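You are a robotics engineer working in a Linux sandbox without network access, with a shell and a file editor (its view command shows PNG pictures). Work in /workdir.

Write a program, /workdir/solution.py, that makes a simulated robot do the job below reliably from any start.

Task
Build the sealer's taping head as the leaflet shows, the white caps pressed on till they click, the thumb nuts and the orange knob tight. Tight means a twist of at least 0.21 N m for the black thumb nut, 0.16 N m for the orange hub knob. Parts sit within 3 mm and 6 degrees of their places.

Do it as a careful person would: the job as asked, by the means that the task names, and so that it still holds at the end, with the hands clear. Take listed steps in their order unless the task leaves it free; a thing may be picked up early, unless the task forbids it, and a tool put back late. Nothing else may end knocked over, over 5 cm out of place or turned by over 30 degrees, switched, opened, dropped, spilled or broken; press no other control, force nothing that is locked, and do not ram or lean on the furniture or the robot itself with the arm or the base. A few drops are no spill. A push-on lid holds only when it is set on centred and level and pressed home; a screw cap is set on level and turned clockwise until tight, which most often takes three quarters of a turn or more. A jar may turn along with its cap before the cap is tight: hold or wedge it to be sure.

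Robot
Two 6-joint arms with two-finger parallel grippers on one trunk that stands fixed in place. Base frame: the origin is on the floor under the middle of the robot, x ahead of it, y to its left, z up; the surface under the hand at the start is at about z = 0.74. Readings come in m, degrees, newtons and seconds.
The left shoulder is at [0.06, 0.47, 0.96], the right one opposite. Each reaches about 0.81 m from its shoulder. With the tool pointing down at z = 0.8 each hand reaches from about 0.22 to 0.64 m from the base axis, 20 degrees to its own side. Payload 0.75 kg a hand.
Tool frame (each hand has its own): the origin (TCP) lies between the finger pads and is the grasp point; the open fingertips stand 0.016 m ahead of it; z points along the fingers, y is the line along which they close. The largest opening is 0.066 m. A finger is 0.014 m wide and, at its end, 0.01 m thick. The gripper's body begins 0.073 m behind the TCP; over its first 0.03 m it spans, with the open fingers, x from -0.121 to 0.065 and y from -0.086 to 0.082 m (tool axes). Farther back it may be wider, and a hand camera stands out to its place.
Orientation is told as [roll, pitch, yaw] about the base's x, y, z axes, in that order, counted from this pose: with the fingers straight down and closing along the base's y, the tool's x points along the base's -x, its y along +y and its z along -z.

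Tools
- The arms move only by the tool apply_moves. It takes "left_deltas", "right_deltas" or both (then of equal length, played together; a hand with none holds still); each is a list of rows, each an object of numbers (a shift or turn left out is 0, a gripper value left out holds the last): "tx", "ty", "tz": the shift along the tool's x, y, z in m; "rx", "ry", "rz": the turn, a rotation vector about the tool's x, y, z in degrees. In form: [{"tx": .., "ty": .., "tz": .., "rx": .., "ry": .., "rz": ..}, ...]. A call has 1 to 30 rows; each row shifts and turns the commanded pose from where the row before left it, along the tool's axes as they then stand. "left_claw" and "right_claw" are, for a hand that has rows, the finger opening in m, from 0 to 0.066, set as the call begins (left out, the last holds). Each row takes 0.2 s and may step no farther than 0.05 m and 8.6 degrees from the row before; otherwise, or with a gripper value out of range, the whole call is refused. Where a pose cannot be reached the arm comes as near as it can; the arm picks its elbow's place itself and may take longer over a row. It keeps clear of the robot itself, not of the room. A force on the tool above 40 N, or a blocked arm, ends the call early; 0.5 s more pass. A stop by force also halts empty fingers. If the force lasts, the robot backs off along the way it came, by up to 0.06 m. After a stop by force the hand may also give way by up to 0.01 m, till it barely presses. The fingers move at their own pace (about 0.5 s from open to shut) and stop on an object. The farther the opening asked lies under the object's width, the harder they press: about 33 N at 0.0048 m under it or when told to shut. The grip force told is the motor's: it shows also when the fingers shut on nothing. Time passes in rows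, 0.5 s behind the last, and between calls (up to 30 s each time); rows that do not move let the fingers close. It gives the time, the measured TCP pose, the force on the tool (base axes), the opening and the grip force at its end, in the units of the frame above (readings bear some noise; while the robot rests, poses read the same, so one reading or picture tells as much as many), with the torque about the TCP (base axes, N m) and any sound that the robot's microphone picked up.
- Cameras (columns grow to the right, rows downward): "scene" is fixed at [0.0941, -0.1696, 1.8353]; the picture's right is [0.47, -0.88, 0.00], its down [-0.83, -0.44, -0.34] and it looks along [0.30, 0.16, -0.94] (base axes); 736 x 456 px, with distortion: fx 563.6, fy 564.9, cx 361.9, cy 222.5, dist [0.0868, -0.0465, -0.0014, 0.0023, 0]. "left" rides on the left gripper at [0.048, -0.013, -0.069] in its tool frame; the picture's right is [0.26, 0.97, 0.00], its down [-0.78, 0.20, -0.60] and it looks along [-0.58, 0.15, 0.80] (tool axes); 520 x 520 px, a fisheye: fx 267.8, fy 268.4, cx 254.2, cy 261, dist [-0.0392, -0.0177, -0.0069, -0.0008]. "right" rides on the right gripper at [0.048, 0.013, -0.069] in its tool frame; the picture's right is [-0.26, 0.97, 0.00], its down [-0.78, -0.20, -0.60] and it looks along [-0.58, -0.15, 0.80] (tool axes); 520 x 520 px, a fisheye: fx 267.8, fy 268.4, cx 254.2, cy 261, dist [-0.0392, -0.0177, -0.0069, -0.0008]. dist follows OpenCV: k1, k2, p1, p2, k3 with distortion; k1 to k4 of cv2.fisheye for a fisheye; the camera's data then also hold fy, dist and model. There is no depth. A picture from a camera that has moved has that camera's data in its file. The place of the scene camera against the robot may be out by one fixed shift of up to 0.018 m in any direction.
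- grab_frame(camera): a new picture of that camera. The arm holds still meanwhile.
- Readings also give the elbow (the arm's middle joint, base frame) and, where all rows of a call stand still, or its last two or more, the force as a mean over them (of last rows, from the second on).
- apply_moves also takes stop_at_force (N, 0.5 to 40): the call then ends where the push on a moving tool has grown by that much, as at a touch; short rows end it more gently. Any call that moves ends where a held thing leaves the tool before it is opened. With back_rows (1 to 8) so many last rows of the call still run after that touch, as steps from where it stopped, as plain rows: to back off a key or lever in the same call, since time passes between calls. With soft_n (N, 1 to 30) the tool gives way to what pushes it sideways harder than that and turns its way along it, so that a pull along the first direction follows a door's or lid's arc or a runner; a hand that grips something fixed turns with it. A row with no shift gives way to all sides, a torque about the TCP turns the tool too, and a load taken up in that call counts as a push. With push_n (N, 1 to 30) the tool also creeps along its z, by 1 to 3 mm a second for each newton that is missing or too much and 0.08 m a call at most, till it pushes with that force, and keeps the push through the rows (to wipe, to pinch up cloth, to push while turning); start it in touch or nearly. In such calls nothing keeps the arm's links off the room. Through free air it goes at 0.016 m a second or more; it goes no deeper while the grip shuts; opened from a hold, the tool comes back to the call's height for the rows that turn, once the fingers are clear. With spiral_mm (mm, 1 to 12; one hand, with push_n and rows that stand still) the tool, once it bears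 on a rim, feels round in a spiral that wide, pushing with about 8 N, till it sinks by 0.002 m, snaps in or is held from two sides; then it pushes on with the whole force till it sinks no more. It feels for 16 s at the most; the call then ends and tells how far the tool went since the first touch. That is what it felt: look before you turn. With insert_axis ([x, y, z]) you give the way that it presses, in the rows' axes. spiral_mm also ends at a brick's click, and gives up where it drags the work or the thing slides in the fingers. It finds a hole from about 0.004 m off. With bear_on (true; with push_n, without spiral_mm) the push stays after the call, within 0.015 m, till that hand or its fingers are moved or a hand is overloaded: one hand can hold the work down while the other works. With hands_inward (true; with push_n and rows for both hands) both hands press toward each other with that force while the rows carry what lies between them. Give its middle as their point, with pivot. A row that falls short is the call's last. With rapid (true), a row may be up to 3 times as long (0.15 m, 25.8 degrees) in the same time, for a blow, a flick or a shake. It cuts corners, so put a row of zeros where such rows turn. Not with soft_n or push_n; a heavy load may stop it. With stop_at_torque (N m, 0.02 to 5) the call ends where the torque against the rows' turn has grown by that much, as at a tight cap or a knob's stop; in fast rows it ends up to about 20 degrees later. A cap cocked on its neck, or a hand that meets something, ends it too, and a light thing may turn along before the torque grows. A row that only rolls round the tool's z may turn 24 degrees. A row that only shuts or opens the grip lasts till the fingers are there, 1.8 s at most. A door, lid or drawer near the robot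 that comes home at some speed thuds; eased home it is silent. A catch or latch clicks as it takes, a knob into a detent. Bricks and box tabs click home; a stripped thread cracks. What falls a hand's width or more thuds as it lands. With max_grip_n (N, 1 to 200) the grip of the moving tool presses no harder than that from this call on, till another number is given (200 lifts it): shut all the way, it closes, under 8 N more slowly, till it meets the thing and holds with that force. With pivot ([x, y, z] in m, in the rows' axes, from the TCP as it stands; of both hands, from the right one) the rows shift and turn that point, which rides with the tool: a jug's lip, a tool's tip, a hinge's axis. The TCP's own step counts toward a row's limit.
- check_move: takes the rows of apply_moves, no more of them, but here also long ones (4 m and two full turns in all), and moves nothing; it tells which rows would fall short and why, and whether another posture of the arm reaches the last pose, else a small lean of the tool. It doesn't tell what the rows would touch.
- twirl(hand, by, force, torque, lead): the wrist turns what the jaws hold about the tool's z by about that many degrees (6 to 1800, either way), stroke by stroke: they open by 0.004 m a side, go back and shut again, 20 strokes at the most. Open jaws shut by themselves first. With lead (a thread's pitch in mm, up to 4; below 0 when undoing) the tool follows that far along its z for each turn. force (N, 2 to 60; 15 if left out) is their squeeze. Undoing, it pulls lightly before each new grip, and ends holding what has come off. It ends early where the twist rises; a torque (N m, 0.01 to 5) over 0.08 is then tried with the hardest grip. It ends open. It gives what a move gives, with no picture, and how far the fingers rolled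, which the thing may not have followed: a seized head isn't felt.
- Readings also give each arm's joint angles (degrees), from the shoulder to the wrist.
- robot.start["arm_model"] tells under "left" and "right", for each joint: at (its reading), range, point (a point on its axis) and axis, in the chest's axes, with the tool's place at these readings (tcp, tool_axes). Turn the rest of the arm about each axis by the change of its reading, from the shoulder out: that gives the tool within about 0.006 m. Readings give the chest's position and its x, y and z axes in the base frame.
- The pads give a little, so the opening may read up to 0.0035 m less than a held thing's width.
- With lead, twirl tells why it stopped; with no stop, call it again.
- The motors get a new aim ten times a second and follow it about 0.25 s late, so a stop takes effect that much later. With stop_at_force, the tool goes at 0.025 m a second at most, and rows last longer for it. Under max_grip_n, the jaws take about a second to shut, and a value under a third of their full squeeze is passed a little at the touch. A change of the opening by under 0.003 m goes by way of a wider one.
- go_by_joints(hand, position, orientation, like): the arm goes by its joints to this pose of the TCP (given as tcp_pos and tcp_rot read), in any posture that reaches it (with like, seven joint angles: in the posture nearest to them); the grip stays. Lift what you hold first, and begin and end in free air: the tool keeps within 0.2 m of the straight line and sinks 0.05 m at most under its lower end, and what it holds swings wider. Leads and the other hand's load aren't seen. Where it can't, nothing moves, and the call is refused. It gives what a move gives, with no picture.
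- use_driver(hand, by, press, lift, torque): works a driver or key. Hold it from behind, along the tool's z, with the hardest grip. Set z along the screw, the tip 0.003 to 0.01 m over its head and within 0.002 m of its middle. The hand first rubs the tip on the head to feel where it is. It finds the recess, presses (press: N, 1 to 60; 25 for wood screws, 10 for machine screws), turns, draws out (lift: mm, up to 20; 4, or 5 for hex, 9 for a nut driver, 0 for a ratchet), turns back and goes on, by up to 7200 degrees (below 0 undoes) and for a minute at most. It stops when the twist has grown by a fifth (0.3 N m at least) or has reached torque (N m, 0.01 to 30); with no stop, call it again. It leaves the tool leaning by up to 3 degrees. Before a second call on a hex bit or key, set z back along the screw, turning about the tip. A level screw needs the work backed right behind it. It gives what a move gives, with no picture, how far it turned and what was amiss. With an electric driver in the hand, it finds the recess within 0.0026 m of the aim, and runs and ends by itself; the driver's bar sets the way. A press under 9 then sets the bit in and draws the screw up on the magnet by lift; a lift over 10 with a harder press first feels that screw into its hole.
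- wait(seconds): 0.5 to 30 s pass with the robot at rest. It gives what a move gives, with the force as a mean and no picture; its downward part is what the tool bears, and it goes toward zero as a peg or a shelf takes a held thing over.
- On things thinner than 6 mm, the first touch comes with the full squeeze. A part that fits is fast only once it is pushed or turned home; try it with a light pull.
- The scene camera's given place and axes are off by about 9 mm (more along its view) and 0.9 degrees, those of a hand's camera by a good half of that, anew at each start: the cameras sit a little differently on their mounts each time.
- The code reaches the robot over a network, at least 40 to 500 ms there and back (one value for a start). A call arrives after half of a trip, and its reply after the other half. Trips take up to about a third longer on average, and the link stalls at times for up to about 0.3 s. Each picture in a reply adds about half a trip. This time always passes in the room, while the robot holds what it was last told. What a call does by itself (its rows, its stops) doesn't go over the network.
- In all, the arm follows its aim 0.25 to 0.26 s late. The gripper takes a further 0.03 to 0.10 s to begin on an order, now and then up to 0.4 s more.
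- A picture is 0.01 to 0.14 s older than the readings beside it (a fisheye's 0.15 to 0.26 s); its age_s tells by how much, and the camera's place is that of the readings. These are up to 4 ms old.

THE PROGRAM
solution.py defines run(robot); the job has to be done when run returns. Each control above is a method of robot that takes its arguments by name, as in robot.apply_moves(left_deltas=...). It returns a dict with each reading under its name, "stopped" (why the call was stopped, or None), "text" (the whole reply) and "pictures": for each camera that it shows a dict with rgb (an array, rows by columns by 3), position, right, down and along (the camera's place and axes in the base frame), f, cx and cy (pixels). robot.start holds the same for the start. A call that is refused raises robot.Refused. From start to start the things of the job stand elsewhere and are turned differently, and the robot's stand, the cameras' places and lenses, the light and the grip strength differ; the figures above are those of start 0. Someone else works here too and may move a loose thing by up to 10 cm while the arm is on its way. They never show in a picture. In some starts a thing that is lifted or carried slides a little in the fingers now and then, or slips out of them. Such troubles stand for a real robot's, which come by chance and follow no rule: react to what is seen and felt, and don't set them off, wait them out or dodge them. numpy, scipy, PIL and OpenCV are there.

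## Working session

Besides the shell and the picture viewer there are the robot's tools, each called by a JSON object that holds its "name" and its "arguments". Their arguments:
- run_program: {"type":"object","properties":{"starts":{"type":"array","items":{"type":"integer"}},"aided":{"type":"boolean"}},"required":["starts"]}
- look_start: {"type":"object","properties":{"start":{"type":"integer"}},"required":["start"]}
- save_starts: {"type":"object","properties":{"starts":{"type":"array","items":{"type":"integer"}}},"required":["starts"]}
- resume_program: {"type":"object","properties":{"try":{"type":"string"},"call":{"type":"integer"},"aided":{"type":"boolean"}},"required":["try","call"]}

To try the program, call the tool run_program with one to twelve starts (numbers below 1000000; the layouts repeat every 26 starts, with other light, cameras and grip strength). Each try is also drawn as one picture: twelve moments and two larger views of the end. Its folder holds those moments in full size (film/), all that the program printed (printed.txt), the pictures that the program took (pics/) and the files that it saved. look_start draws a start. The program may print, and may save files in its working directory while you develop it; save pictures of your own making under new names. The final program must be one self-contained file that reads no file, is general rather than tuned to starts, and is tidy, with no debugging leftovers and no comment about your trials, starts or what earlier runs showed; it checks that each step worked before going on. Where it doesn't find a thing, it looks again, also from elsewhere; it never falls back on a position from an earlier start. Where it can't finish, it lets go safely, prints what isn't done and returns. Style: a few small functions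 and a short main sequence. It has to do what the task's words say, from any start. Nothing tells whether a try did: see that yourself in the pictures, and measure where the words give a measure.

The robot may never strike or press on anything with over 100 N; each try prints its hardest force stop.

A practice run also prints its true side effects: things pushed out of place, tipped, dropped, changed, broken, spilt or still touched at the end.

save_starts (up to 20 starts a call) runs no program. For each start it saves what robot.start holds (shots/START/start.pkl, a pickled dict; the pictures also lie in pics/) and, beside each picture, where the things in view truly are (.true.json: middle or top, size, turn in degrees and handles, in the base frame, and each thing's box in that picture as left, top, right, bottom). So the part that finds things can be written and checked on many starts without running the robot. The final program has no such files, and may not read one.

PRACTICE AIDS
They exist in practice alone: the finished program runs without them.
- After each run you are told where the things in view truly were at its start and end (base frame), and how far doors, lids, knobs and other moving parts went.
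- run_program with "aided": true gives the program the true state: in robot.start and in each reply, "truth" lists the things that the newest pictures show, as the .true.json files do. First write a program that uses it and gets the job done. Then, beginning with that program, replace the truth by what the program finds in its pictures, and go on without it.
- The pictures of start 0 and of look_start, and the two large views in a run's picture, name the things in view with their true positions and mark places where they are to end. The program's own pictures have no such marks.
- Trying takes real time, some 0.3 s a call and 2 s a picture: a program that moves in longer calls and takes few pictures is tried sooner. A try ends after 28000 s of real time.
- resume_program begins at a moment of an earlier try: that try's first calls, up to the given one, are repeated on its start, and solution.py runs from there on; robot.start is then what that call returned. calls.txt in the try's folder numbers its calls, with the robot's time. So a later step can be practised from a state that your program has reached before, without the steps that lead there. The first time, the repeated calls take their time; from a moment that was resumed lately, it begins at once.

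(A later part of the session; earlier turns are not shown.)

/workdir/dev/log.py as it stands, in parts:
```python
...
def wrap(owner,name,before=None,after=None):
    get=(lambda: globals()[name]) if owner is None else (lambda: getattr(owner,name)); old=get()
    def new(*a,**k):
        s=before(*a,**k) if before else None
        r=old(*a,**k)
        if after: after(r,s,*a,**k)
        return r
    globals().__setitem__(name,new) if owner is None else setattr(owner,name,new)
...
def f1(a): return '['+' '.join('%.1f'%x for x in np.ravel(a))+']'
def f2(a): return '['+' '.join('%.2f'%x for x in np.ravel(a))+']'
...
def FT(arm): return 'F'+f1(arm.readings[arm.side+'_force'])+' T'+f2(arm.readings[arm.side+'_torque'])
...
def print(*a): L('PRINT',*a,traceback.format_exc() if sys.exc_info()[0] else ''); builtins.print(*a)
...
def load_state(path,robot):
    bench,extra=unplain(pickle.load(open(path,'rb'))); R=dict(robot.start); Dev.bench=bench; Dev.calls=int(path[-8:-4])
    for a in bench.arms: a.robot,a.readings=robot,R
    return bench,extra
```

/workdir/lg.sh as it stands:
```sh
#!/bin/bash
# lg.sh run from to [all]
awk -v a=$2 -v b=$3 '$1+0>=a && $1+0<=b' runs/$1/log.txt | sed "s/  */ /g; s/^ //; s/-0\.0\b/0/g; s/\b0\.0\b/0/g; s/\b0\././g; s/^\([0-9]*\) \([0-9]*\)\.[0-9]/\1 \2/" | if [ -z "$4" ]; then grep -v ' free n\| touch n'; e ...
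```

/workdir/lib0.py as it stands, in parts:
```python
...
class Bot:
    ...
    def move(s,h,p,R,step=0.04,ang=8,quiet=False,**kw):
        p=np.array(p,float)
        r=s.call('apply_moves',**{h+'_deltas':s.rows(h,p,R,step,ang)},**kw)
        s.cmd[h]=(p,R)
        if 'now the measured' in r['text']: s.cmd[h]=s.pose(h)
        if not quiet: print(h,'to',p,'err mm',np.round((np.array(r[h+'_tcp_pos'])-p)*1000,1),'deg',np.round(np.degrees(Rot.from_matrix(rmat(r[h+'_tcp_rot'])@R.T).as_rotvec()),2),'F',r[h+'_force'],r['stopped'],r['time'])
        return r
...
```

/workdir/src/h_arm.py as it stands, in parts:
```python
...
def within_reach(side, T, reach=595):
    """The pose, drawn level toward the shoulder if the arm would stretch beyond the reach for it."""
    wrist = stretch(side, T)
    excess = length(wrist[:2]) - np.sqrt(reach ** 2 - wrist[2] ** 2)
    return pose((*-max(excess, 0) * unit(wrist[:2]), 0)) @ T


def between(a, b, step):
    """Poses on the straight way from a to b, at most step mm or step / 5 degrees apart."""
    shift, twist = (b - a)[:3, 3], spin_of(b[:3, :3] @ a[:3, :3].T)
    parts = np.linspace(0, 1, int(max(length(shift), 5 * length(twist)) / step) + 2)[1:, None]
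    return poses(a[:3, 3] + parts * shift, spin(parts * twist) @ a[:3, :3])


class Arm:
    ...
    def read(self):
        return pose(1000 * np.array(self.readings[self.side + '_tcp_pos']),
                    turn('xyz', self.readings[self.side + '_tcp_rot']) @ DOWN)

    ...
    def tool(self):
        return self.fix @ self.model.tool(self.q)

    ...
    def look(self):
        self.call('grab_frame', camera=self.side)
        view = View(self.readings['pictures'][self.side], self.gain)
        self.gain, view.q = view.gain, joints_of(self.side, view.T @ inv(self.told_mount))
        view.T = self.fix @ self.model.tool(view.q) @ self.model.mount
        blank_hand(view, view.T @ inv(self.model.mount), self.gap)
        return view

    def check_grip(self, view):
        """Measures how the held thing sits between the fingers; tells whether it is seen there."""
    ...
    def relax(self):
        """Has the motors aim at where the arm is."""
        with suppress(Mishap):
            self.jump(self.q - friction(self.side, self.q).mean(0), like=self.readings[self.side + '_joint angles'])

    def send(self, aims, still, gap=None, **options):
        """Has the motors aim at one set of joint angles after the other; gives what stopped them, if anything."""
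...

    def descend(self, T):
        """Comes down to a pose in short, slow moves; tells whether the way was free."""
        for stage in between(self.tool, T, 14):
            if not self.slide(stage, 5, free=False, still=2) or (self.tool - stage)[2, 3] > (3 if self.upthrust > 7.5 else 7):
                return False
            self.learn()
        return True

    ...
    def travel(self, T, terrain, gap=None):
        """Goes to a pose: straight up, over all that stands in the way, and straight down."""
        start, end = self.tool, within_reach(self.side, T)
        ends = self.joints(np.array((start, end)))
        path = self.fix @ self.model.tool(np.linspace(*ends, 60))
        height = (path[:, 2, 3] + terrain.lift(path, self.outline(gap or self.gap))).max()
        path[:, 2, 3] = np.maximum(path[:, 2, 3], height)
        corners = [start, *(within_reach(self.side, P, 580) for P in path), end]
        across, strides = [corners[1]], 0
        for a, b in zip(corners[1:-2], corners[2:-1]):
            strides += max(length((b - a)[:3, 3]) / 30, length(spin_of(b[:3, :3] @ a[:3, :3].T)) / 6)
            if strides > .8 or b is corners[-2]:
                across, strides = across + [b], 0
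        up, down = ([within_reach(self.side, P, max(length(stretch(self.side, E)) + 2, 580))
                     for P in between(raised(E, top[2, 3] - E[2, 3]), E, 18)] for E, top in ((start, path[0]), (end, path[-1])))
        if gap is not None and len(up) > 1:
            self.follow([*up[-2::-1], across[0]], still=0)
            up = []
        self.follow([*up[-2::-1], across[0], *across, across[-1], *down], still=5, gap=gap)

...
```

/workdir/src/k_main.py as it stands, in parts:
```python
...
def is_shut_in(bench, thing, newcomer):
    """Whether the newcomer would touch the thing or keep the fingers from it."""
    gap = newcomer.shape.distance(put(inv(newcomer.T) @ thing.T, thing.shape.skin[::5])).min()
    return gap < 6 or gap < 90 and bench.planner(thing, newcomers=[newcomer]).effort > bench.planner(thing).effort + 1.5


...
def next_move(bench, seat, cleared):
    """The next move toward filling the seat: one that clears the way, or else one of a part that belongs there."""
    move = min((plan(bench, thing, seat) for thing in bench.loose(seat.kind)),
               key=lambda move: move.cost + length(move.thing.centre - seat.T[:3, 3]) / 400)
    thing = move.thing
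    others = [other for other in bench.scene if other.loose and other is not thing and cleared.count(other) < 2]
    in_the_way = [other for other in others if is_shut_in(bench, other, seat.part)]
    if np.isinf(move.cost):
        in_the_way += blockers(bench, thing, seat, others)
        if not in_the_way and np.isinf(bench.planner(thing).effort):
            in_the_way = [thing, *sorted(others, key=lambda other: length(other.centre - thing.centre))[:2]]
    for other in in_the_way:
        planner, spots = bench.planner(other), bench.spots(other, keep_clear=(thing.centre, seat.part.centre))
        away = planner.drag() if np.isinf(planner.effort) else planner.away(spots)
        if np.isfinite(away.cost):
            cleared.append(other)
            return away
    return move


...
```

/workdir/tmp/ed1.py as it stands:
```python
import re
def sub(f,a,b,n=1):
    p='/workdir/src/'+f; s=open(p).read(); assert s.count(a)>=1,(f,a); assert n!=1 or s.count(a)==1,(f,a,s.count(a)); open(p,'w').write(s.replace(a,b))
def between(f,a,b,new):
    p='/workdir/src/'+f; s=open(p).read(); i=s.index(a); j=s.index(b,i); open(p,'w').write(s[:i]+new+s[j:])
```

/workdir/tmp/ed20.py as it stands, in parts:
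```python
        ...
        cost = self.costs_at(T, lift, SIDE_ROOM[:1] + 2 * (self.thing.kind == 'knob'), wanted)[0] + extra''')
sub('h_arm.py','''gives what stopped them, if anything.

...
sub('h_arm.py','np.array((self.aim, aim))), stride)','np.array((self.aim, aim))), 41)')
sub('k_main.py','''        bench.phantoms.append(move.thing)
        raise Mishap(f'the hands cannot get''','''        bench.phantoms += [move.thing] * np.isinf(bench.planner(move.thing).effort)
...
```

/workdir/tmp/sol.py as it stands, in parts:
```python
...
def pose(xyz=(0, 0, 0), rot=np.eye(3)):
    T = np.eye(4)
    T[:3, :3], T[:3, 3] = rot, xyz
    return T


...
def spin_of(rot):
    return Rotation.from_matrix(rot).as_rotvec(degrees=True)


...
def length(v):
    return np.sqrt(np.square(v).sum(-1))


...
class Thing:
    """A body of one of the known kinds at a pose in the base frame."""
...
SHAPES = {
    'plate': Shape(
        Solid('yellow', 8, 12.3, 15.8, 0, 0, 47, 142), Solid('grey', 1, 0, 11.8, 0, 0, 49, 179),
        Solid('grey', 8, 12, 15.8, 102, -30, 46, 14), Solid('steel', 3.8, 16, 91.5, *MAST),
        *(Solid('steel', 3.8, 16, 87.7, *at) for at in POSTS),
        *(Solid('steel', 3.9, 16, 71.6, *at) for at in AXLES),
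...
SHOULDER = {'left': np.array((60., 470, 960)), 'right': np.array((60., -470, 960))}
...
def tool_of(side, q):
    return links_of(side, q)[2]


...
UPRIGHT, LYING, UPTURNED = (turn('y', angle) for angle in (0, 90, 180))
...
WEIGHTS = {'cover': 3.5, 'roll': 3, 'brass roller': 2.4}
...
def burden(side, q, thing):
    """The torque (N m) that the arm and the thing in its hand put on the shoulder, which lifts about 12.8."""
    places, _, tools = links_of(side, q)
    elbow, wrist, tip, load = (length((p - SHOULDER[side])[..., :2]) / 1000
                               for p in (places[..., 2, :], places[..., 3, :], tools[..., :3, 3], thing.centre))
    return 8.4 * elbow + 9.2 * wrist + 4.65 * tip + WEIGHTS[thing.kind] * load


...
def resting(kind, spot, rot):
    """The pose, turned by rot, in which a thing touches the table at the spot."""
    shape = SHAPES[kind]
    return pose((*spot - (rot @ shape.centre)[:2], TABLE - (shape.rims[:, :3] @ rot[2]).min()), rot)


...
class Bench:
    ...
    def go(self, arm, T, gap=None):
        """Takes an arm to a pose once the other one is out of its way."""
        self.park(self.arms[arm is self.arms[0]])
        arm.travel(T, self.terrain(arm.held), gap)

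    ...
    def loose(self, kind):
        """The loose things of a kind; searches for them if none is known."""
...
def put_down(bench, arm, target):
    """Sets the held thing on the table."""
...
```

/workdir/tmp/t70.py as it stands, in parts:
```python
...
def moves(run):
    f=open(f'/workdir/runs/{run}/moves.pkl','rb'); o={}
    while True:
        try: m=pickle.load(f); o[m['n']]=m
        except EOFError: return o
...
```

View /workdir/tmp/m0.png

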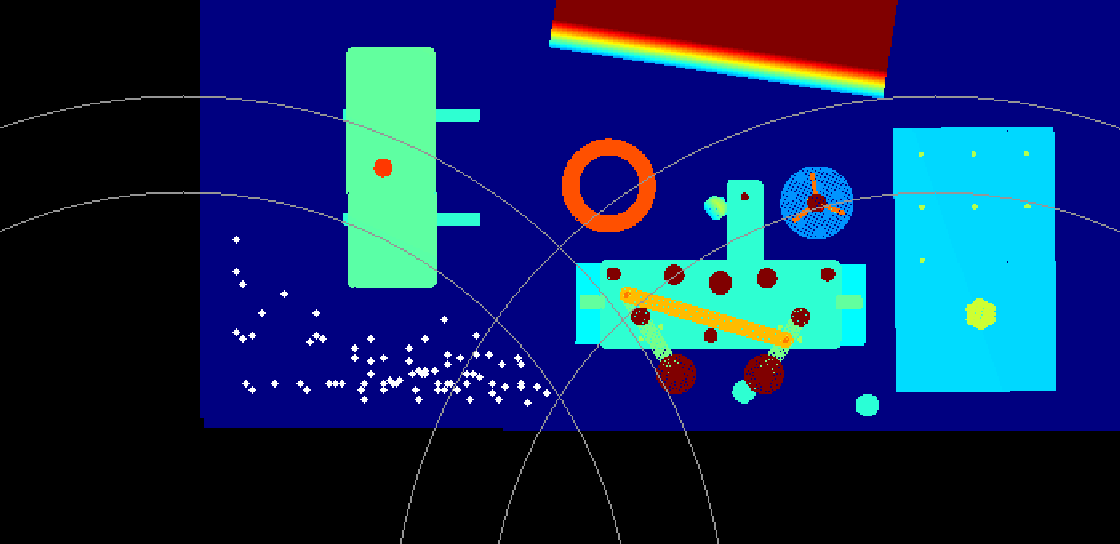

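```bash
cd /workdir/tmp; cat > t78.py <<'E'
from t70 import *
for r in sorted(glob.glob('/workdir/runs/01[3-9]_*/moves.pkl')):
    run=r.split('/')[-2]; o=''
    for n,d in moves(run).items():
        if d['held'] in WEIGHTS and len(d['sent']):
            s=d['side']; tq=np.vstack([d['q0'],d['target']])
            def G(q):
                T=tool_of(s,q); th=Thing(d['held'],T@pose(-SHAPES[d['held']].centre)); return burden(s,q,th)
            if len(tq)<9 and tq[-1,1]<tq[0,1]-.3 and G(tq[0])>12.45: o+=' %d:%s G%.2f want %.1f got %.1f lag %.1f |'%(n,d['held'][:4],G(tq[0]),tq[-1,1]-tq[0,1],d['q'][1]-tq[0,1],d['q'][1]-d['sent'][-1][1])
            elif len(tq)>=9:
                g=[G(tq[i]) for i in range(len(tq)-1) if tq[i,1]-tq[i+1,1]>.3]
                if g and max(g)>12.5: o+=' %d:%s travel G%.2f |'%(n,d['held'][:4],max(g))
    if o: print(run,o)
E
python3 t78.py; cd ..; W=170 ./lg.sh 019_start88 1186 1201 all
```

```text
016_start13  121:roll travel G13.06 |
016_start14  128:roll G12.75 want -0.5 got -0.1 lag 3.6 | 129:roll G12.73 want -0.3 got -0.3 lag 3.4 |
016_start16  362:roll G12.58 want -0.4 got -0.0 lag 3.6 | 365:roll G12.58 want -0.5 got -0.0 lag 3.7 | 366:roll G12.59 want -0.5 got -0.2 lag 3.7 |
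016_start5  604:roll travel G12.71 |
017_start55  215:roll travel G12.73 | 358:cove travel G12.57 |
017_start57  630:cove G12.81 want -0.4 got -0.2 lag 3.3 | 631:cove G12.78 want -0.4 got -0.1 lag 3.5 | 632:cove G12.75 want -0.3 got -0.0 lag 3.5 | 1000:roll travel G12.67 | 1004:roll G13.59 want -0.6 got -0.1 lag 4.0 | 1005:roll G13.57 want -0.5 got -0.2 lag 4.0 | 1006:roll G13.54 want -0.3 got -0.0 lag 4.1 | 1007:roll G13.54 want -0.3 got -0.2 lag 3.9 |
017_start58  1446:roll G13.49 want -0.5 got -0.0 lag 3.8 | 1448:roll G13.45 want -1.0 got -0.1 lag 4.3 | 1450:roll G13.44 want -0.4 got -0.1 lag 4.1 | 1451:roll G13.43 want -0.4 got -0.0 lag 4.1 | 1452:roll G13.43 want -0.3 got -0.1 lag 4.1 |
017_start59  1171:roll G12.65 want -1.2 got -1.0 lag 3.4 |
017_start64  680:cove G13.09 want -0.5 got -0.0 lag 3.4 | 681:cove G13.09 want -0.5 got 0.1 lag 3.7 | 682:cove G13.10 want -0.6 got -0.1 lag 3.8 | 683:cove G13.10 want -0.5 got -0.2 lag 3.7 | 684:cove G13.10 want -0.3 got -0.0 lag 3.8 | 1115:roll travel G12.99 | 1117:roll G13.51 want -0.5 got 0.0 lag 3.8 |
017_start69  688:roll travel G12.65 |
017_start74  1186:roll G12.69 want -2.0 got -1.5 lag 3.7 |
017_start76  1080:roll travel G13.28 | 1129:roll travel G12.64 | 1154:roll travel G12.95 | 1178:roll travel G13.10 |
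019_start78  547:bras travel G12.73 |
019_start88  743:cove G12.78 want -0.3 got 0.1 lag 3.4 | 744:cove G12.78 want -0.4 got -0.1 lag 3.3 | 1191:roll travel G12.71 |
019_start93  558:bras travel G12.82 |
019_start95  667:cove G12.93 want -0.4 got -0.1 lag 3.3 | 1022:roll travel G12.84 |
1186 2948 r touch n3 to [316.4 147.0 778.4] miss [.8 -1.8 -3.8][-.2 -.2 -.4] F[-6.4 -14.2 3.6] T[.16 -.05 -.05]
1187 2950 r free n1 to [316.4 147.0 778.4] miss [-.1 1.9 2.5][.2 0 .1] F[-7.6 -14.4 2.0] T[.26 -.09 -.06]
1188 2952 r free n1 to [316.4 147.0 780.9] miss [.3 .2 -.7][.1 -.1 -.3] F[9.1 17.1 -5.4] T[-.16 .19 .07]
1189 2953 call right_claw=0 max_grip_n=200 gap 22.1 grip 24.2 F[6.7 12.6 -1.7] T[.19 .06 -.07] 
1189 2953 AIM_AT
1191 2962 r free n24 to [615.4 -28.5 827.2] miss [-.4 -2.0 -5.5][-.2 .4 -.4] F[1.6 1.7 1.3] T[-.15 .24 .04]
1192 2962 fit roll v1192 moved [-1.8 .3 .2][-.6 -.1 -.7] sup .35/180 at [616.7 -28.4 846.2] 
1192 2962 cam v1192 moved [.9 -.5 -.5][-.15 -.11 .12] sup .43/20 .60/122
1193 2965 r free n2 to [615.4 -28.5 813.2] miss [-1.2 -.8 -2.4][-.2 .7 .1] F[16.0 13.6 -4.6] T[-.14 .33 .06]
1194 2965 fit roll v1194 moved [-.1 0 .1][-.1 0 .1] sup .35/182 at [615.6 -29.3 834.5] 
1194 2965 cam v1194 moved [-.3 .1 0][.04 -.07 .00] sup .42/24 .54/121
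1195 2968 r touch n2 to [615.4 -28.5 805.2] miss [-1.8 -.9 -4.7][-.5 .2 0] F[1.5 .1 .8] T[-.18 .25 .04]
1195 2968 SLIP_ON 3 [-1.8 -.9 40.5]
1196 2970 r free n1 to [615.4 -28.5 805.2] miss [-2.5 .2 -4.4][-.1 .4 .1] F[-2.3 -.8 -7.6] T[.21 -.16 -.03]
1197 2972 r free n1 to [615.4 -28.5 805.2] miss [-.4 .1 1.1][0 .4 -.2] F[12.4 11.2 -6.1] T[-.19 .24 .05]
1197 2972 lined .8 [-.4 .1 1.1]
1198 2975 r touch n4 to [615.0 -28.4 795.2] miss [1.2 -1.7 1.9][-.1 -.3 -.5] F[2.2 2.7 2.0] T[-.16 .28 .05]
1198 2975 -> True [.8 -1.6 37.1] F[2.2 2.7 2.0] T[-.16 .28 .05]
1198 2975 LOWER
1199 2976 r touch n3 to [616.2 -30.1 783.0] miss [.4 .4 .7][-.1 0 .1] F[1.5 2.0 .9] T[-.23 .30 .01]
1199 2976 lowered [1.2 -1.2 23.7] for 24 F[1.5 2.0 .9] T[-.23 .30 .01]
1200 2978 EXAMINE
1201 2979 r free n3 to [568.7 -11.6 866.1] miss [.9 .3 5.0][.3 -.8 .1] F[6.7 5.7 -4.0] T[.04 -.18 -.03]
```

```bash
cd /workdir/tmp; python3 - <<'E'
from ed1 import *
sub('h_arm.py','''    def descend(self, T):''','''    def heave(self):
        """Coaxes up a load that is nearly too much for the shoulder: the elbow rocks it while the shoulder draws it in."""
        height = self.tool[2, 3] + 50
        for _ in range(12):
            if burden(self.side, self.q, Thing(self.held.kind, self.tool @ self.grip)) < 12.6:
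                break
            bend, aim = (self.tool[2, 3] + 10 - height) / 5, self.q + (0, -4.2, 0, 0, 1, 0)
            self.send([aim + (bend + swing) * np.array((0, 0, 1, 0, -1, 0)) for swing in (0, -3.5, 0, 3.5) * 6 + (0,)], 1)

    def descend(self, T):''')
sub('h_arm.py','''        start, end = self.tool, within_reach(self.side, T)
''','''        if self.held and self.held.kind in WEIGHTS:
            self.heave()
        start, end = self.tool, within_reach(self.side, T)
''')
sub('k_main.py','''    in_the_way = [other for other in others if is_shut_in(bench, other, seat.part)]''','''    in_the_way = [other for other in others if move.final and is_shut_in(bench, other, seat.part)]''')
E
cd ..; cat > dev/exp1.py <<'E'
def run(robot):
    bench,_=load_state('/workdir/runs/019_start93/state0540.pkl',robot); arm=bench.arms[1]
    q0=arm.q; P=builtins.print; T0=arm.read; th=bench.loose('brass roller')[0]; arm.held=th; arm.grip=inv(arm.tool)@th.T
    def G(): return burden('right',arm.q,Thing('brass roller',arm.tool@arm.grip))
    def show(tag,stop): P(tag,'lag',f1((arm.q-arm.aim)[1:3]),'dq',f2((arm.q-q0)[[1,2,4]]),'r %.0f z %.0f G %.2f'%(length((arm.read[:3,3]-SHOULDER['right'])[:2]),arm.read[2,3],G()),f1(spin_of(arm.read[:3,:3]@T0[:3,:3].T)),FT(arm),'gap %.1f'%arm.gap,(stop or '')[:50])
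    arm.relax(); show('start','')
    wrap(Arm,'send',after=lambda r,s,*a,**k:show('send',r))
    put_down(bench,arm,resting(th.kind,np.array((420.,-520)),UPRIGHT)) if 0 else bench.go(arm,pose((450,-300,900),arm.tool[:3,:3]))
    arm.check_grip(arm.look())
E
python3 build.py log exp1
```

```text
(no output)
```

{"name": "resume_program", "arguments": {"try": "019_start93", "call": 548}}

```text
start 93: the program ran to its end; ended at 1271 s after 15 calls; force stops 0; side effects: th guide1 is still touched; picture: runs/022_start93/film.png
truly, at the start (base frame, m): black swing arm middle [0.379, -0.104, 0.773], turned -101.0 degrees; red rubber roller middle [0.639, -0.693, 0.765], turned 102.0 degrees; blue swing arm middle [0.46, 0.032, 0.773], turned -5.0 degrees; black rubber roller middle [0.632, -0.52, 0.775], turned 113.0 degrees; link bar middle [0.651, 0.115, 0.76], turned 1.0 degrees; white guide roller middle [0.442, -0.713, 0.767], turned 33.0 degrees; knurled brass roller middle [0.804, -0.465, 0.767], turned -63.0 degrees; white guide roller middle [0.513, -0.676, 0.767], turned -96.0 degrees; spacer tube middle [0.405, -0.342, 0.77], turned 173.0 degrees; spacer tube middle [0.597, -0.152, 0.77], turned 77.0 degrees; spacer tube middle [0.662, -0.436, 0.78], turned -10.0 degrees; yellow cover plate middle [0.65, 0.21, 0.773], turned 1.0 degrees; tape hub middle [0.608, -0.32, 0.773], turned 39.0 degrees; small tape roll middle [0.628, -0.06, 0.764], turned -97.0 degrees; axle cap middle [0.376, -0.294, 0.747], turned 109.0 degrees; axle cap middle [0.351, -0.528, 0.747], turned -16.0 degrees
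truly, at the end (base frame, m): black swing arm middle [0.443, -0.115, 0.789], turned -148.0 degrees; red rubber roller middle [0.393, -0.146, 0.787], turned 29.0 degrees; blue swing arm middle [0.429, -0.279, 0.789], turned 149.0 degrees; black rubber roller middle [0.392, -0.257, 0.786], turned 32.0 degrees; link bar middle [0.463, -0.183, 0.775], turned 74.0 degrees; white guide roller middle [0.442, -0.713, 0.767], turned 33.0 degrees; knurled brass roller middle [0.459, -0.301, 0.877], turned -67.0 degrees; white guide roller middle [0.518, -0.141, 0.783], turned 158.0 degrees; spacer tube middle [0.405, -0.342, 0.77], turned 173.0 degrees; spacer tube middle [0.597, -0.152, 0.77], turned 77.0 degrees; spacer tube middle [0.662, -0.436, 0.78], turned -10.0 degrees; yellow cover plate middle [0.65, 0.21, 0.773], turned 1.0 degrees; tape hub middle [0.608, -0.32, 0.773], turned 39.0 degrees; small tape roll middle [0.628, -0.06, 0.764], turned -97.0 degrees; axle cap middle [0.394, -0.146, 0.822], turned 103.0 degrees; axle cap middle [0.399, -0.245, 0.818], turned 48.0 degrees
start lag [2.1 0.4] dq [0.00 0.07 -0.17] r 737 z 786 G 13.11 [-0.0 -0.1 0.0] F[17.6 -0.3 -1.4] T[0.01 0.35 -0.01] gap 27.6 
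send lag [3.1 1.6] dq [-1.11 -6.36 8.67] r 744 z 827 G 13.24 [0.1 1.2 0.2] F[-5.7 -0.2 -6.5] T[-0.01 -0.22 0.02] gap 27.6 
send lag [3.4 2.1] dq [-1.94 -4.21 9.05] r 738 z 820 G 13.16 [0.1 2.9 0.1] F[-0.7 0.7 -9.0] T[0.01 -0.22 -0.01] gap 27.6 
send lag [2.8 1.4] dq [-3.33 -4.07 11.11] r 736 z 831 G 13.13 [0.1 3.7 0.1] F[-7.5 -0.3 -6.9] T[-0.03 -0.23 0.00] gap 27.6 
send lag [3.3 1.2] dq [-4.20 -1.82 11.03] r 730 z 826 G 13.05 [0.1 5.0 0.2] F[-3.8 -0.2 -7.7] T[0.02 -0.23 0.03] gap 27.6 
send lag [3.3 1.2] dq [-5.14 -0.73 12.17] r 725 z 826 G 12.99 [0.3 6.3 0.2] F[-4.0 -0.2 -6.7] T[-0.02 -0.20 -0.04] gap 27.6 
send lag [3.4 1.2] dq [-5.89 0.54 13.05] r 720 z 824 G 12.93 [0.5 7.7 0.4] F[-3.5 0.5 -7.5] T[0.02 -0.27 -0.02] gap 27.6 
send lag [3.5 1.2] dq [-6.63 1.43 14.39] r 715 z 824 G 12.87 [0.7 9.2 0.4] F[-2.6 -0.2 -7.6] T[0.06 -0.25 0.04] gap 27.0 
send lag [3.6 0.4] dq [-7.22 1.35 16.36] r 711 z 827 G 12.83 [0.8 10.5 0.4] F[-5.2 -0.3 -7.2] T[0.01 -0.27 0.00] gap 27.0 
send lag [3.6 1.3] dq [-7.84 2.86 17.06] r 705 z 822 G 12.76 [0.9 12.1 0.3] F[-1.4 0.1 -8.4] T[-0.03 -0.23 -0.01] gap 27.0 
send lag [3.3 0.8] dq [-8.79 2.98 18.89] r 701 z 829 G 12.72 [0.8 13.1 0.3] F[-7.0 0.1 -5.7] T[0.01 -0.23 0.00] gap 27.0 
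send lag [3.5 0.6] dq [-9.45 4.26 19.57] r 696 z 827 G 12.65 [1.0 14.4 0.4] F[-1.7 0.6 -7.2] T[-0.01 -0.27 -0.01] gap 27.0 
send lag [3.3 1.2] dq [-10.39 5.68 20.20] r 690 z 827 G 12.57 [1.1 15.5 0.5] F[-4.2 -0.2 -7.3] T[0.05 -0.26 0.02] gap 27.0 
send lag [2.5 -0.2] dq [-61.86 90.76 5.77] r 425 z 896 G 6.49 [-0.0 1.1 -0.6] F[8.7 5.8 -7.1] T[-0.11 -0.05 -0.20] gap 27.0
```

```bash
cd /workdir; cat runs/022_start93/printed.txt | cut -c1-200; tail -2 runs/022_start93/log.txt
```

```text
start lag [2.1 0.4] dq [0.00 0.07 -0.17] r 737 z 786 G 13.11 [-0.0 -0.1 0.0] F[17.6 -0.3 -1.4] T[0.01 0.35 -0.01] gap 27.6 
send lag [3.1 1.6] dq [-1.11 -6.36 8.67] r 744 z 827 G 13.24 [0.1 1.2 0.2] F[-5.7 -0.2 -6.5] T[-0.01 -0.22 0.02] gap 27.6 
send lag [3.4 2.1] dq [-1.94 -4.21 9.05] r 738 z 820 G 13.16 [0.1 2.9 0.1] F[-0.7 0.7 -9.0] T[0.01 -0.22 -0.01] gap 27.6 
send lag [2.8 1.4] dq [-3.33 -4.07 11.11] r 736 z 831 G 13.13 [0.1 3.7 0.1] F[-7.5 -0.3 -6.9] T[-0.03 -0.23 0.00] gap 27.6 
send lag [3.3 1.2] dq [-4.20 -1.82 11.03] r 730 z 826 G 13.05 [0.1 5.0 0.2] F[-3.8 -0.2 -7.7] T[0.02 -0.23 0.03] gap 27.6 
send lag [3.3 1.2] dq [-5.14 -0.73 12.17] r 725 z 826 G 12.99 [0.3 6.3 0.2] F[-4.0 -0.2 -6.7] T[-0.02 -0.20 -0.04] gap 27.6 
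send lag [3.4 1.2] dq [-5.89 0.54 13.05] r 720 z 824 G 12.93 [0.5 7.7 0.4] F[-3.5 0.5 -7.5] T[0.02 -0.27 -0.02] gap 27.6 
send lag [3.5 1.2] dq [-6.63 1.43 14.39] r 715 z 824 G 12.87 [0.7 9.2 0.4] F[-2.6 -0.2 -7.6] T[0.06 -0.25 0.04] gap 27.0 
send lag [3.6 0.4] dq [-7.22 1.35 16.36] r 711 z 827 G 12.83 [0.8 10.5 0.4] F[-5.2 -0.3 -7.2] T[0.01 -0.27 0.00] gap 27.0 
send lag [3.6 1.3] dq [-7.84 2.86 17.06] r 705 z 822 G 12.76 [0.9 12.1 0.3] F[-1.4 0.1 -8.4] T[-0.03 -0.23 -0.01] gap 27.0 
send lag [3.3 0.8] dq [-8.79 2.98 18.89] r 701 z 829 G 12.72 [0.8 13.1 0.3] F[-7.0 0.1 -5.7] T[0.01 -0.23 0.00] gap 27.0 
send lag [3.5 0.6] dq [-9.45 4.26 19.57] r 696 z 827 G 12.65 [1.0 14.4 0.4] F[-1.7 0.6 -7.2] T[-0.01 -0.27 -0.01] gap 27.0 
send lag [3.3 1.2] dq [-10.39 5.68 20.20] r 690 z 827 G 12.57 [1.1 15.5 0.5] F[-4.2 -0.2 -7.3] T[0.05 -0.26 0.02] gap 27.0 
send lag [2.5 -0.2] dq [-61.86 90.76 5.77] r 425 z 896 G 6.49 [-0.0 1.1 -0.6] F[8.7 5.8 -7.1] T[-0.11 -0.05 -0.20] gap 27.0 
 554 1271.0    r free n20 to [456.8 -300.2 854.6] miss [1.8 -0.7 -2.5][0.2 0.4 -0.2] F[8.7 5.8 -7.1] T[-0.11 -0.05 -0.20]
 555 1271.0   fit brass roller v555 moved [-0.3 0.3 0.1][0.0 -1.3 -0.4] sup 0.49/99 at [459.3 -300.8 878.2] 
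```

```bash
cd /workdir/tmp; python3 - <<'E'
from ed1 import *
between('h_arm.py','        height = self.tool[2, 3] + 50\n','    def descend','''        start, height = self.q, self.tool[2, 3] + 45
        for _ in range(12):
            if burden(self.side, self.q, Thing(self.held.kind, self.tool @ self.grip)) < 12.6:
                break
            lean, bend = (self.q - start)[1:3] + (-1, (self.tool[2, 3] - height) / 5)
            self.send([start + (0, lean - 3.3, bend + swing, 0, -lean - bend - swing, 0) for swing in (0, -3.5, 0, 3.5) * 6 + (0,)], 1)

''')
E
cd ..; for r in 019_start78 019_start95; do W=110 ./ov.sh $r; done; ./so.sh 019_start78 019_start88 019_start93 019_start95 | cut -c1-1500
```

```text
63 MOVE black arm(431 262 772 t0L s0.43) l c0 0>0  | 93 DONE black arm
93 MOVE blue arm(607 241 772 t0L s0.48) l c2 0>0 via [283 -15 740]
112 MOVE blue arm(303 23 773 t0L s0.45) r c0 0>0  | 137 DONE blue arm | 142 CENTRED 0 0.4
142 MOVE link(475 342 760 t0L s0.43) l c0 5>5  | 166 DONE link
166 MOVE red(363 -282 775 t0L s0.76) r c0 20>20  | 198 DONE red
198 MOVE black(462 -461 765 t0L s0.74) r c0 0>0  | 231 DONE black
231 MOVE cap(656 -152 746 t0L s0.63) r c2 30>30  | 255 ON cap | 267 heard: snap | 269 DONE cap
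269 MOVE hub(603 -56 772 t0L s0.39) r c1 30>30 via [544 -116 740] | 278 MISHAP something is in the way of the fingers at the hub < approach
288 MOVE hub(602 -56 773 t0L s0.42) r c1 -30>-30 via [544 -116 740]
305 MOVE roll(560 132 764 t0L s0.49) l c0 -0>0 via [308 300 740]
325 MOVE cap(603 26 746 t0L s0.49) l c3 40>40 via [603 71 739]
354 MOVE cap(606 25 746 t0L s0.52) l c3 -40>-40 via [606 70 739] | 357 MISHAP the cap is not where it was < approach
369 MOVE cap(606 25 746 t0L s0.34) l c3 40>40 via [606 70 739]
397 MOVE cap(607 30 746 t0L s0.38) l c3 40>40 via [607 74 740]
422 MOVE cap(591 84 746 t0L s0.58) l c2 25>25  | 446 ON cap | 455 heard: snap | 457 DONE cap | 503 CENTRED 0 -0.9
503 MOVE white(462 -315 777 t0L s0.67) r c2 40>40  | 533 DONE white
533 MOVE brass(733 -270 767 t0L s0.69) r c2 35>35  | 568 DONE brass
568 MOVE white(418 -364 777 t0L s0.69) r c0 15>15  | 595 DONE white
595 MOVE tube(345 -101 770 t0L s0.52) l c0 20>20  | 625 DONE tube
625 MOVE tube(363 -150 770 t0L s0.53) r c0 -0>0  | 660 DONE tube
660 MOVE tube(494 -258 780 t0L s0.49) r c0 20>20  | 694 DONE tube
694 MOVE cover(520 487 773 t0L s0.60) l c0 0>0  | 729 DONE cover
729 MOVE nut(323 -55 748 t0L s0.54) l c1 15>15  | 751 ON nut | 830 DONE nut
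830 MOVE nut(566 -189 758 t0L s0.63) r c0 -5>-5  | 854 ON nut | 942 DONE nut
942 MOVE nut(448 -157 754 t90L s0.39) r c5 40>-50  | 972 ON nut | 1058 DONE nut
1058 MOVE hub(544 -115 773 t0L s0.29) r c2 40>40  | 1085 DONE hub
1085 MOVE roll(308 301 764 t0L s0.38) l c2 35>35  | 1110 DONE roll
1110 MOVE knob(302 -215 752 t10 s0.44) r c3 35>40  | 1133 MISHAP the knob slipped out of the fingers < send < follow < slide < settle < line_up | 1143 ON knob | 1332 DONE knob | 1336 CENTRED 0 -1.0 | 1336 PRINT The taping head is built. 

63 MOVE black arm(352 177 773 t0L s0.52) l c0 0>0  | 88 DONE black arm
88 MOVE brass(330 -120 767 t0L s0.61) r c0 10>10 via [300 72 740] | 93 MISHAP the brass is not where it was < approach
103 MOVE blue arm(529 147 773 t0L s0.52) l c2 -0>0 via [283 16 740]
121 MOVE blue arm(305 49 773 t0L s0.47) r c0 0>0  | 162 DONE blue arm | 181 CENTRED -0 0.6
181 MOVE link(532 283 761 t0L s0.47) l c1 15>15  | 215 NOT ON link
215 MOVE link(411 -34 783 t4 s0.49) r c1 -14>-10  | 247 DONE link
247 MOVE red(543 -309 775 t0L s0.73) r c0 0>0  | 321 DONE red
321 MOVE black(618 -555 765 t0L s0.75) r c0 5>5  | 353 DONE black
353 MOVE cap(407 -433 756 t0L s0.58) r c0 0>0  | 373 ON cap | 383 heard: snap | 385 DONE cap
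385 MOVE cap(435 -553 746 t0L s0.51) r c0 0>0  | 407 ON cap | 415 heard: snap | 417 DONE cap | 449 CENTRED -1 -0.2
449 MOVE white(501 -246 752 t90L s0.62) r c5 -30>60  | 480 DONE white
480 MOVE brass(305 -44 766 t0L s0.65) r c0 -5>-5  | 507 DONE brass
507 MOVE white(527 -211 752 t90L s0.62) r c5 10>10 via [515 -582 751]
523 MOVE white(497 -598 752 t90L s0.72) r c3 50>-40  | 548 DONE white
548 MOVE tube(386 -210 781 t0L s0.47) r c1 35>35  | 579 DONE tube
579 MOVE tube(385 -383 779 t0L s0.40) r c0 0>0  | 614 DONE tube
614 MOVE tube(754 -431 770 t0L s0.41) r c2 35>35  | 651 DONE tube
651 MOVE cover(622 426 771 t8 s0.63) l c1 -20>-25  | 681 DONE cover
681 MOVE nut(328 -226 748 t0L s0.49) r c1 35>35  | 709 ON nut | 796 DONE nut
796 MOVE nut(624 -230 748 t0L s0.61) r c0 15>15  | 821 ON nut | 896 DONE nut
896 MOVE nut(709 -362 748 t0L s0.65) r c1 25>25  | 924 ON nut | 1008 DONE nut
1008 MOVE roll(578 9 764 t0L s0.48) l c1 35>35 via [308 216 740] | 1020 MISHAP stopped in row 12 (left hand): the arm was blocked; the commanded pose is now the measured one < f
1028 MOVE hub(598 -142 772 t0L s0.35) r c0 20>20  | 1052 DONE hub
1052 MOVE roll(499 560 764 t0L s0.39) l c3 0>0 via [308 96 740]
1070 MOVE roll(308 95 764 t0L s0.47) r c1 20>20  | 1094 DONE roll
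1094 MOVE knob(475 -381 760 t0L s0.49) r c0 20>20  | 1137 ON knob | 1253 DONE knob | 1290 CENTRED -0 -0.1 | 1290 PRINT The taping head is built. 

blacka: 78:79 l 3 [.9 -.4 59.1] ok [.3 1.9 50.5] | 88:94 l 3 [.5 .6 60.6] ok [.1 1.1 50.8] | 93:79 r 3 [2.0 .2 58.1] ok [1.0 -1.1 50.4] | 95:79 l 3 [-.2 .0 59.3] ok [-.6 .4 51.5]
blackr: 78:218 r 0 [.1 -1.2 57.7] ok [1.8 1.3 43.9] | 88:367 r 0 [.4 -.1 57.0] FAIL [1.6 -2.8 50.6] | 88:420 r 0 [.4 2.1 53.4] ok [.4 -1.1 45.7] | 93:221 r 0 [.2 -.3 55.3] FAIL [1.3 -5.2 50.3] | 93:270 r 0 [-.2 -.8 55.9] FAIL [.8 -3.4 50.3] | 93:321 r 0 [-.8 -.3 55.2] FAIL [.9 -4.1 50.7] | 93:397 r 0 [-.3 -.4 55.6] ok [-.9 .9 46.0] | 95:339 r 0 [-.6 -.2 57.3] ok [.3 -.3 46.2]
bluea: 78:129 r 3 [-.4 .4 60.0] ok [1.0 .1 49.5] | 88:139 r 3 [.5 .3 58.2] ok [.5 .3 51.3] | 93:109 r 3 [.9 -.6 60.4] ok [.0 -.7 49.8] | 95:139 r 3 [1.2 -.4 60.0] ok [-1.3 -.4 51.4]
brassr: 78:551 r 3 [-.4 -.7 57.8] ok [-.3 1.2 48.2] | 88:584 r 3 [-.8 .5 61.0] ok [0 0 47.8] | 93:579 r 3 [0 -.7 57.6] ok [.2 -.7 48.1] | 95:496 r 3 [.2 -.8 60.7] ok [.2 0 48.3]
cap: 78:247 r 0 [.5 -.7 10.4] ok [-1.5 -.4 2.9] | 78:437 l 0 [1.8 -.7 9.9] ok [1.2 .8 .9] | 88:447 l 0 [-.2 .1 11.6] ok [0 .6 3.5] | 88:476 r 0 [.4 -.8 12.4] ok [1.5 1.9 1.5] | 93:426 r 0 [.8 -.9 11.6] ok [-.2 .0 2.5] | 93:447 r 0 [.1 -.2 12.0] ok [.7 0 1.8] | 95:366 r 0 [.6 -.2 12.4] ok [-.1 .1 3.6] | 95:400 r 0 [0 .9 11.5] ok [-.9 -.5 1.7]
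cover: 78:712 l 3 [1.8 -.3 15.0] ok [-1.7 .0 2.5] | 88:737 l 3 [-.1 -.8 14.2] ok [-1.1 1.3 7.0] | 95:669 l 3 [-.2 1.5 15.5] ok [1.5 0 6.4]
hub: 78:1074 r 3 [-.3 .5 76.8] ok [-.2 -.1 68.3] | 88:1144 r 3 [-1.5 .3 76.7] ok [-1.0 -.5 66.7] | 95:1042 r 3 [.7 -1.5 77.0] ok [-.5 -.1 67.3]
knob: 95:1109 r 0 [-.7 1.2 13.7] FAIL [3.5 1.3 22.8] | 95:1125 r 3 [-.4 -.7 11.1] SP ok [1.3 .2 7.0]
link: 78:159 l 3 [-1.0 -.1 17.9] ok [.1 .6 8.9] | 88:190 l 3 [-.3 -2.2 20.4] ok [1.4 2.2 7.6] | 93:161 r 3 [.4 -.4 18.7] ok [-.7 1.2 5.9] | 95:197 l 3 [.7 -4.0 22.9] ok [.5 -.2 7.0] | 95:234 r 3 [-3.3 -1.0 14.3] ok [1.1 -1.6 9.5]
nut: 78:742 l 0 [.8 1.1 10.8] ok [.9 -.2 8.3] | 78:844 r 0 [.9 .7 13.5] ok [-1.0 -1.0 6.9] | 78:958 r 0 [1.0 -1.2 10.9] ok [-.5 -.4 5.9] | 88:788 l 0 [.6 -.4 12.9] ok [.7 -1.8 9.8] | 88:906 r 0 [.9 .5 13.9] FAIL [2.7 .3 14.2] | 88:921 r 3 [.3 -.4 11.7] SP ok [.9 -2.9 2.1] | 88:1030 r 0 [-.6 -.7 11.0] ok [-1.2 .4 10.4] | 95:696 r 0 [-1.0 -.3 11.9] ok [.3 .4 7.3] | 95:809 r 0 [1.4 -1.0 11.4] ok [.3 -.5 6.9] | 95:909 r 0 [.2 1.2 12.4] ok [.2 -.5 7.2]
redr: 78:189 r 0 [-.4 -.4 54.9] ok [-.6 -.3 47.0] | 88:223 r 0 [-.2 .7 55.3] FAIL [-1.5 -1.0 51.5] | 88:280 r 0 [1.3 .1 55.7] ok [.4 -1.5 47.2] | 88:332 r 0 [-1.3 -.6 58.8] ok [1.7 -3.0 47.9] | 93:189 r 0 [.1 -.1 54.6] ok [-.2 2.3 43.7] | 95:265 r 0 [.3 0 55.7] ok [-.8 -.8 45.1]
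roll: 78:1102 l 3 [-2.2 2.7 42.1] ok [.3 -1.5 38.0] | 88:1195 r 3 [-1.8 -.9 40.5] ok [.8 -1.6 37.1] | 95:1086 r 3 [-.9 -.2 44.2] ok [-.4 -.8 34.1]
tube: 78:615 l 3 [-.7 .2 74.4] ok [-.1 .3 66.3] | 78:643 r 3 [.5 .2 74.9] ok [-1.3 -1.0 64.7] | 78:674 r 3 [-2.5 -.7 74.7] ok [-.3 1.5 64.8] | 88:656 l 3 [.6 -.3 76.9] ok [1.0 -.9 66.9] | 88:682 r 3 [-1.2 -.9 73.7] ok [-1.6 -.1 64.9] | 88:708 r 3 [-.9 -1.4 74.1] ok [-.3 -.2 67.8] | 93:631 r 3 [.0 .7 72.9] ok [-.4 .3 66.0] | 93:672 r 3 [.5 -1.2 76.1] ok [.5 -.2 65.4] | 93:701 r 3 [.5 -.4 75.4] ok [.4 -.6 66.4] | 95:563 r 3 [-.6 .2 81.8] ok [.2 -.5 68.5] | 95:594 r 3 [-1.3 -.8 74.5] ok [.7 1.1 65.9] | 95:628 r 3 [1.1 -.9 75.3] ok [-.3 -1.2 66.2]
whiter: 78:519 r 3 [-.3 .6 60.8] ok [-.6 1.5 52.0] | 78:583 r 3 [.7 -.9 60.7] ok [.3 .2 48.6] | 88:560 r 3 [-.4 -.5 59.5] ok [.0 -.1 50.0] | 88:609 r 3 [1.5 .3 61.2] ok [.4 .8 51.6] | 93:522 r 3 [-.9 -.1 58.4] ok [-.4 .8 50.3] | 93:604 r 3 [.6 .7 59.9] ok [.7 .1 50.7] | 95:465 r 3 [1.2 1.2 60.3] ok [.4 -.3 49.6] | 95:539 r 3 [.2 -.4 59.8] ok [.2 0 49.8]
```

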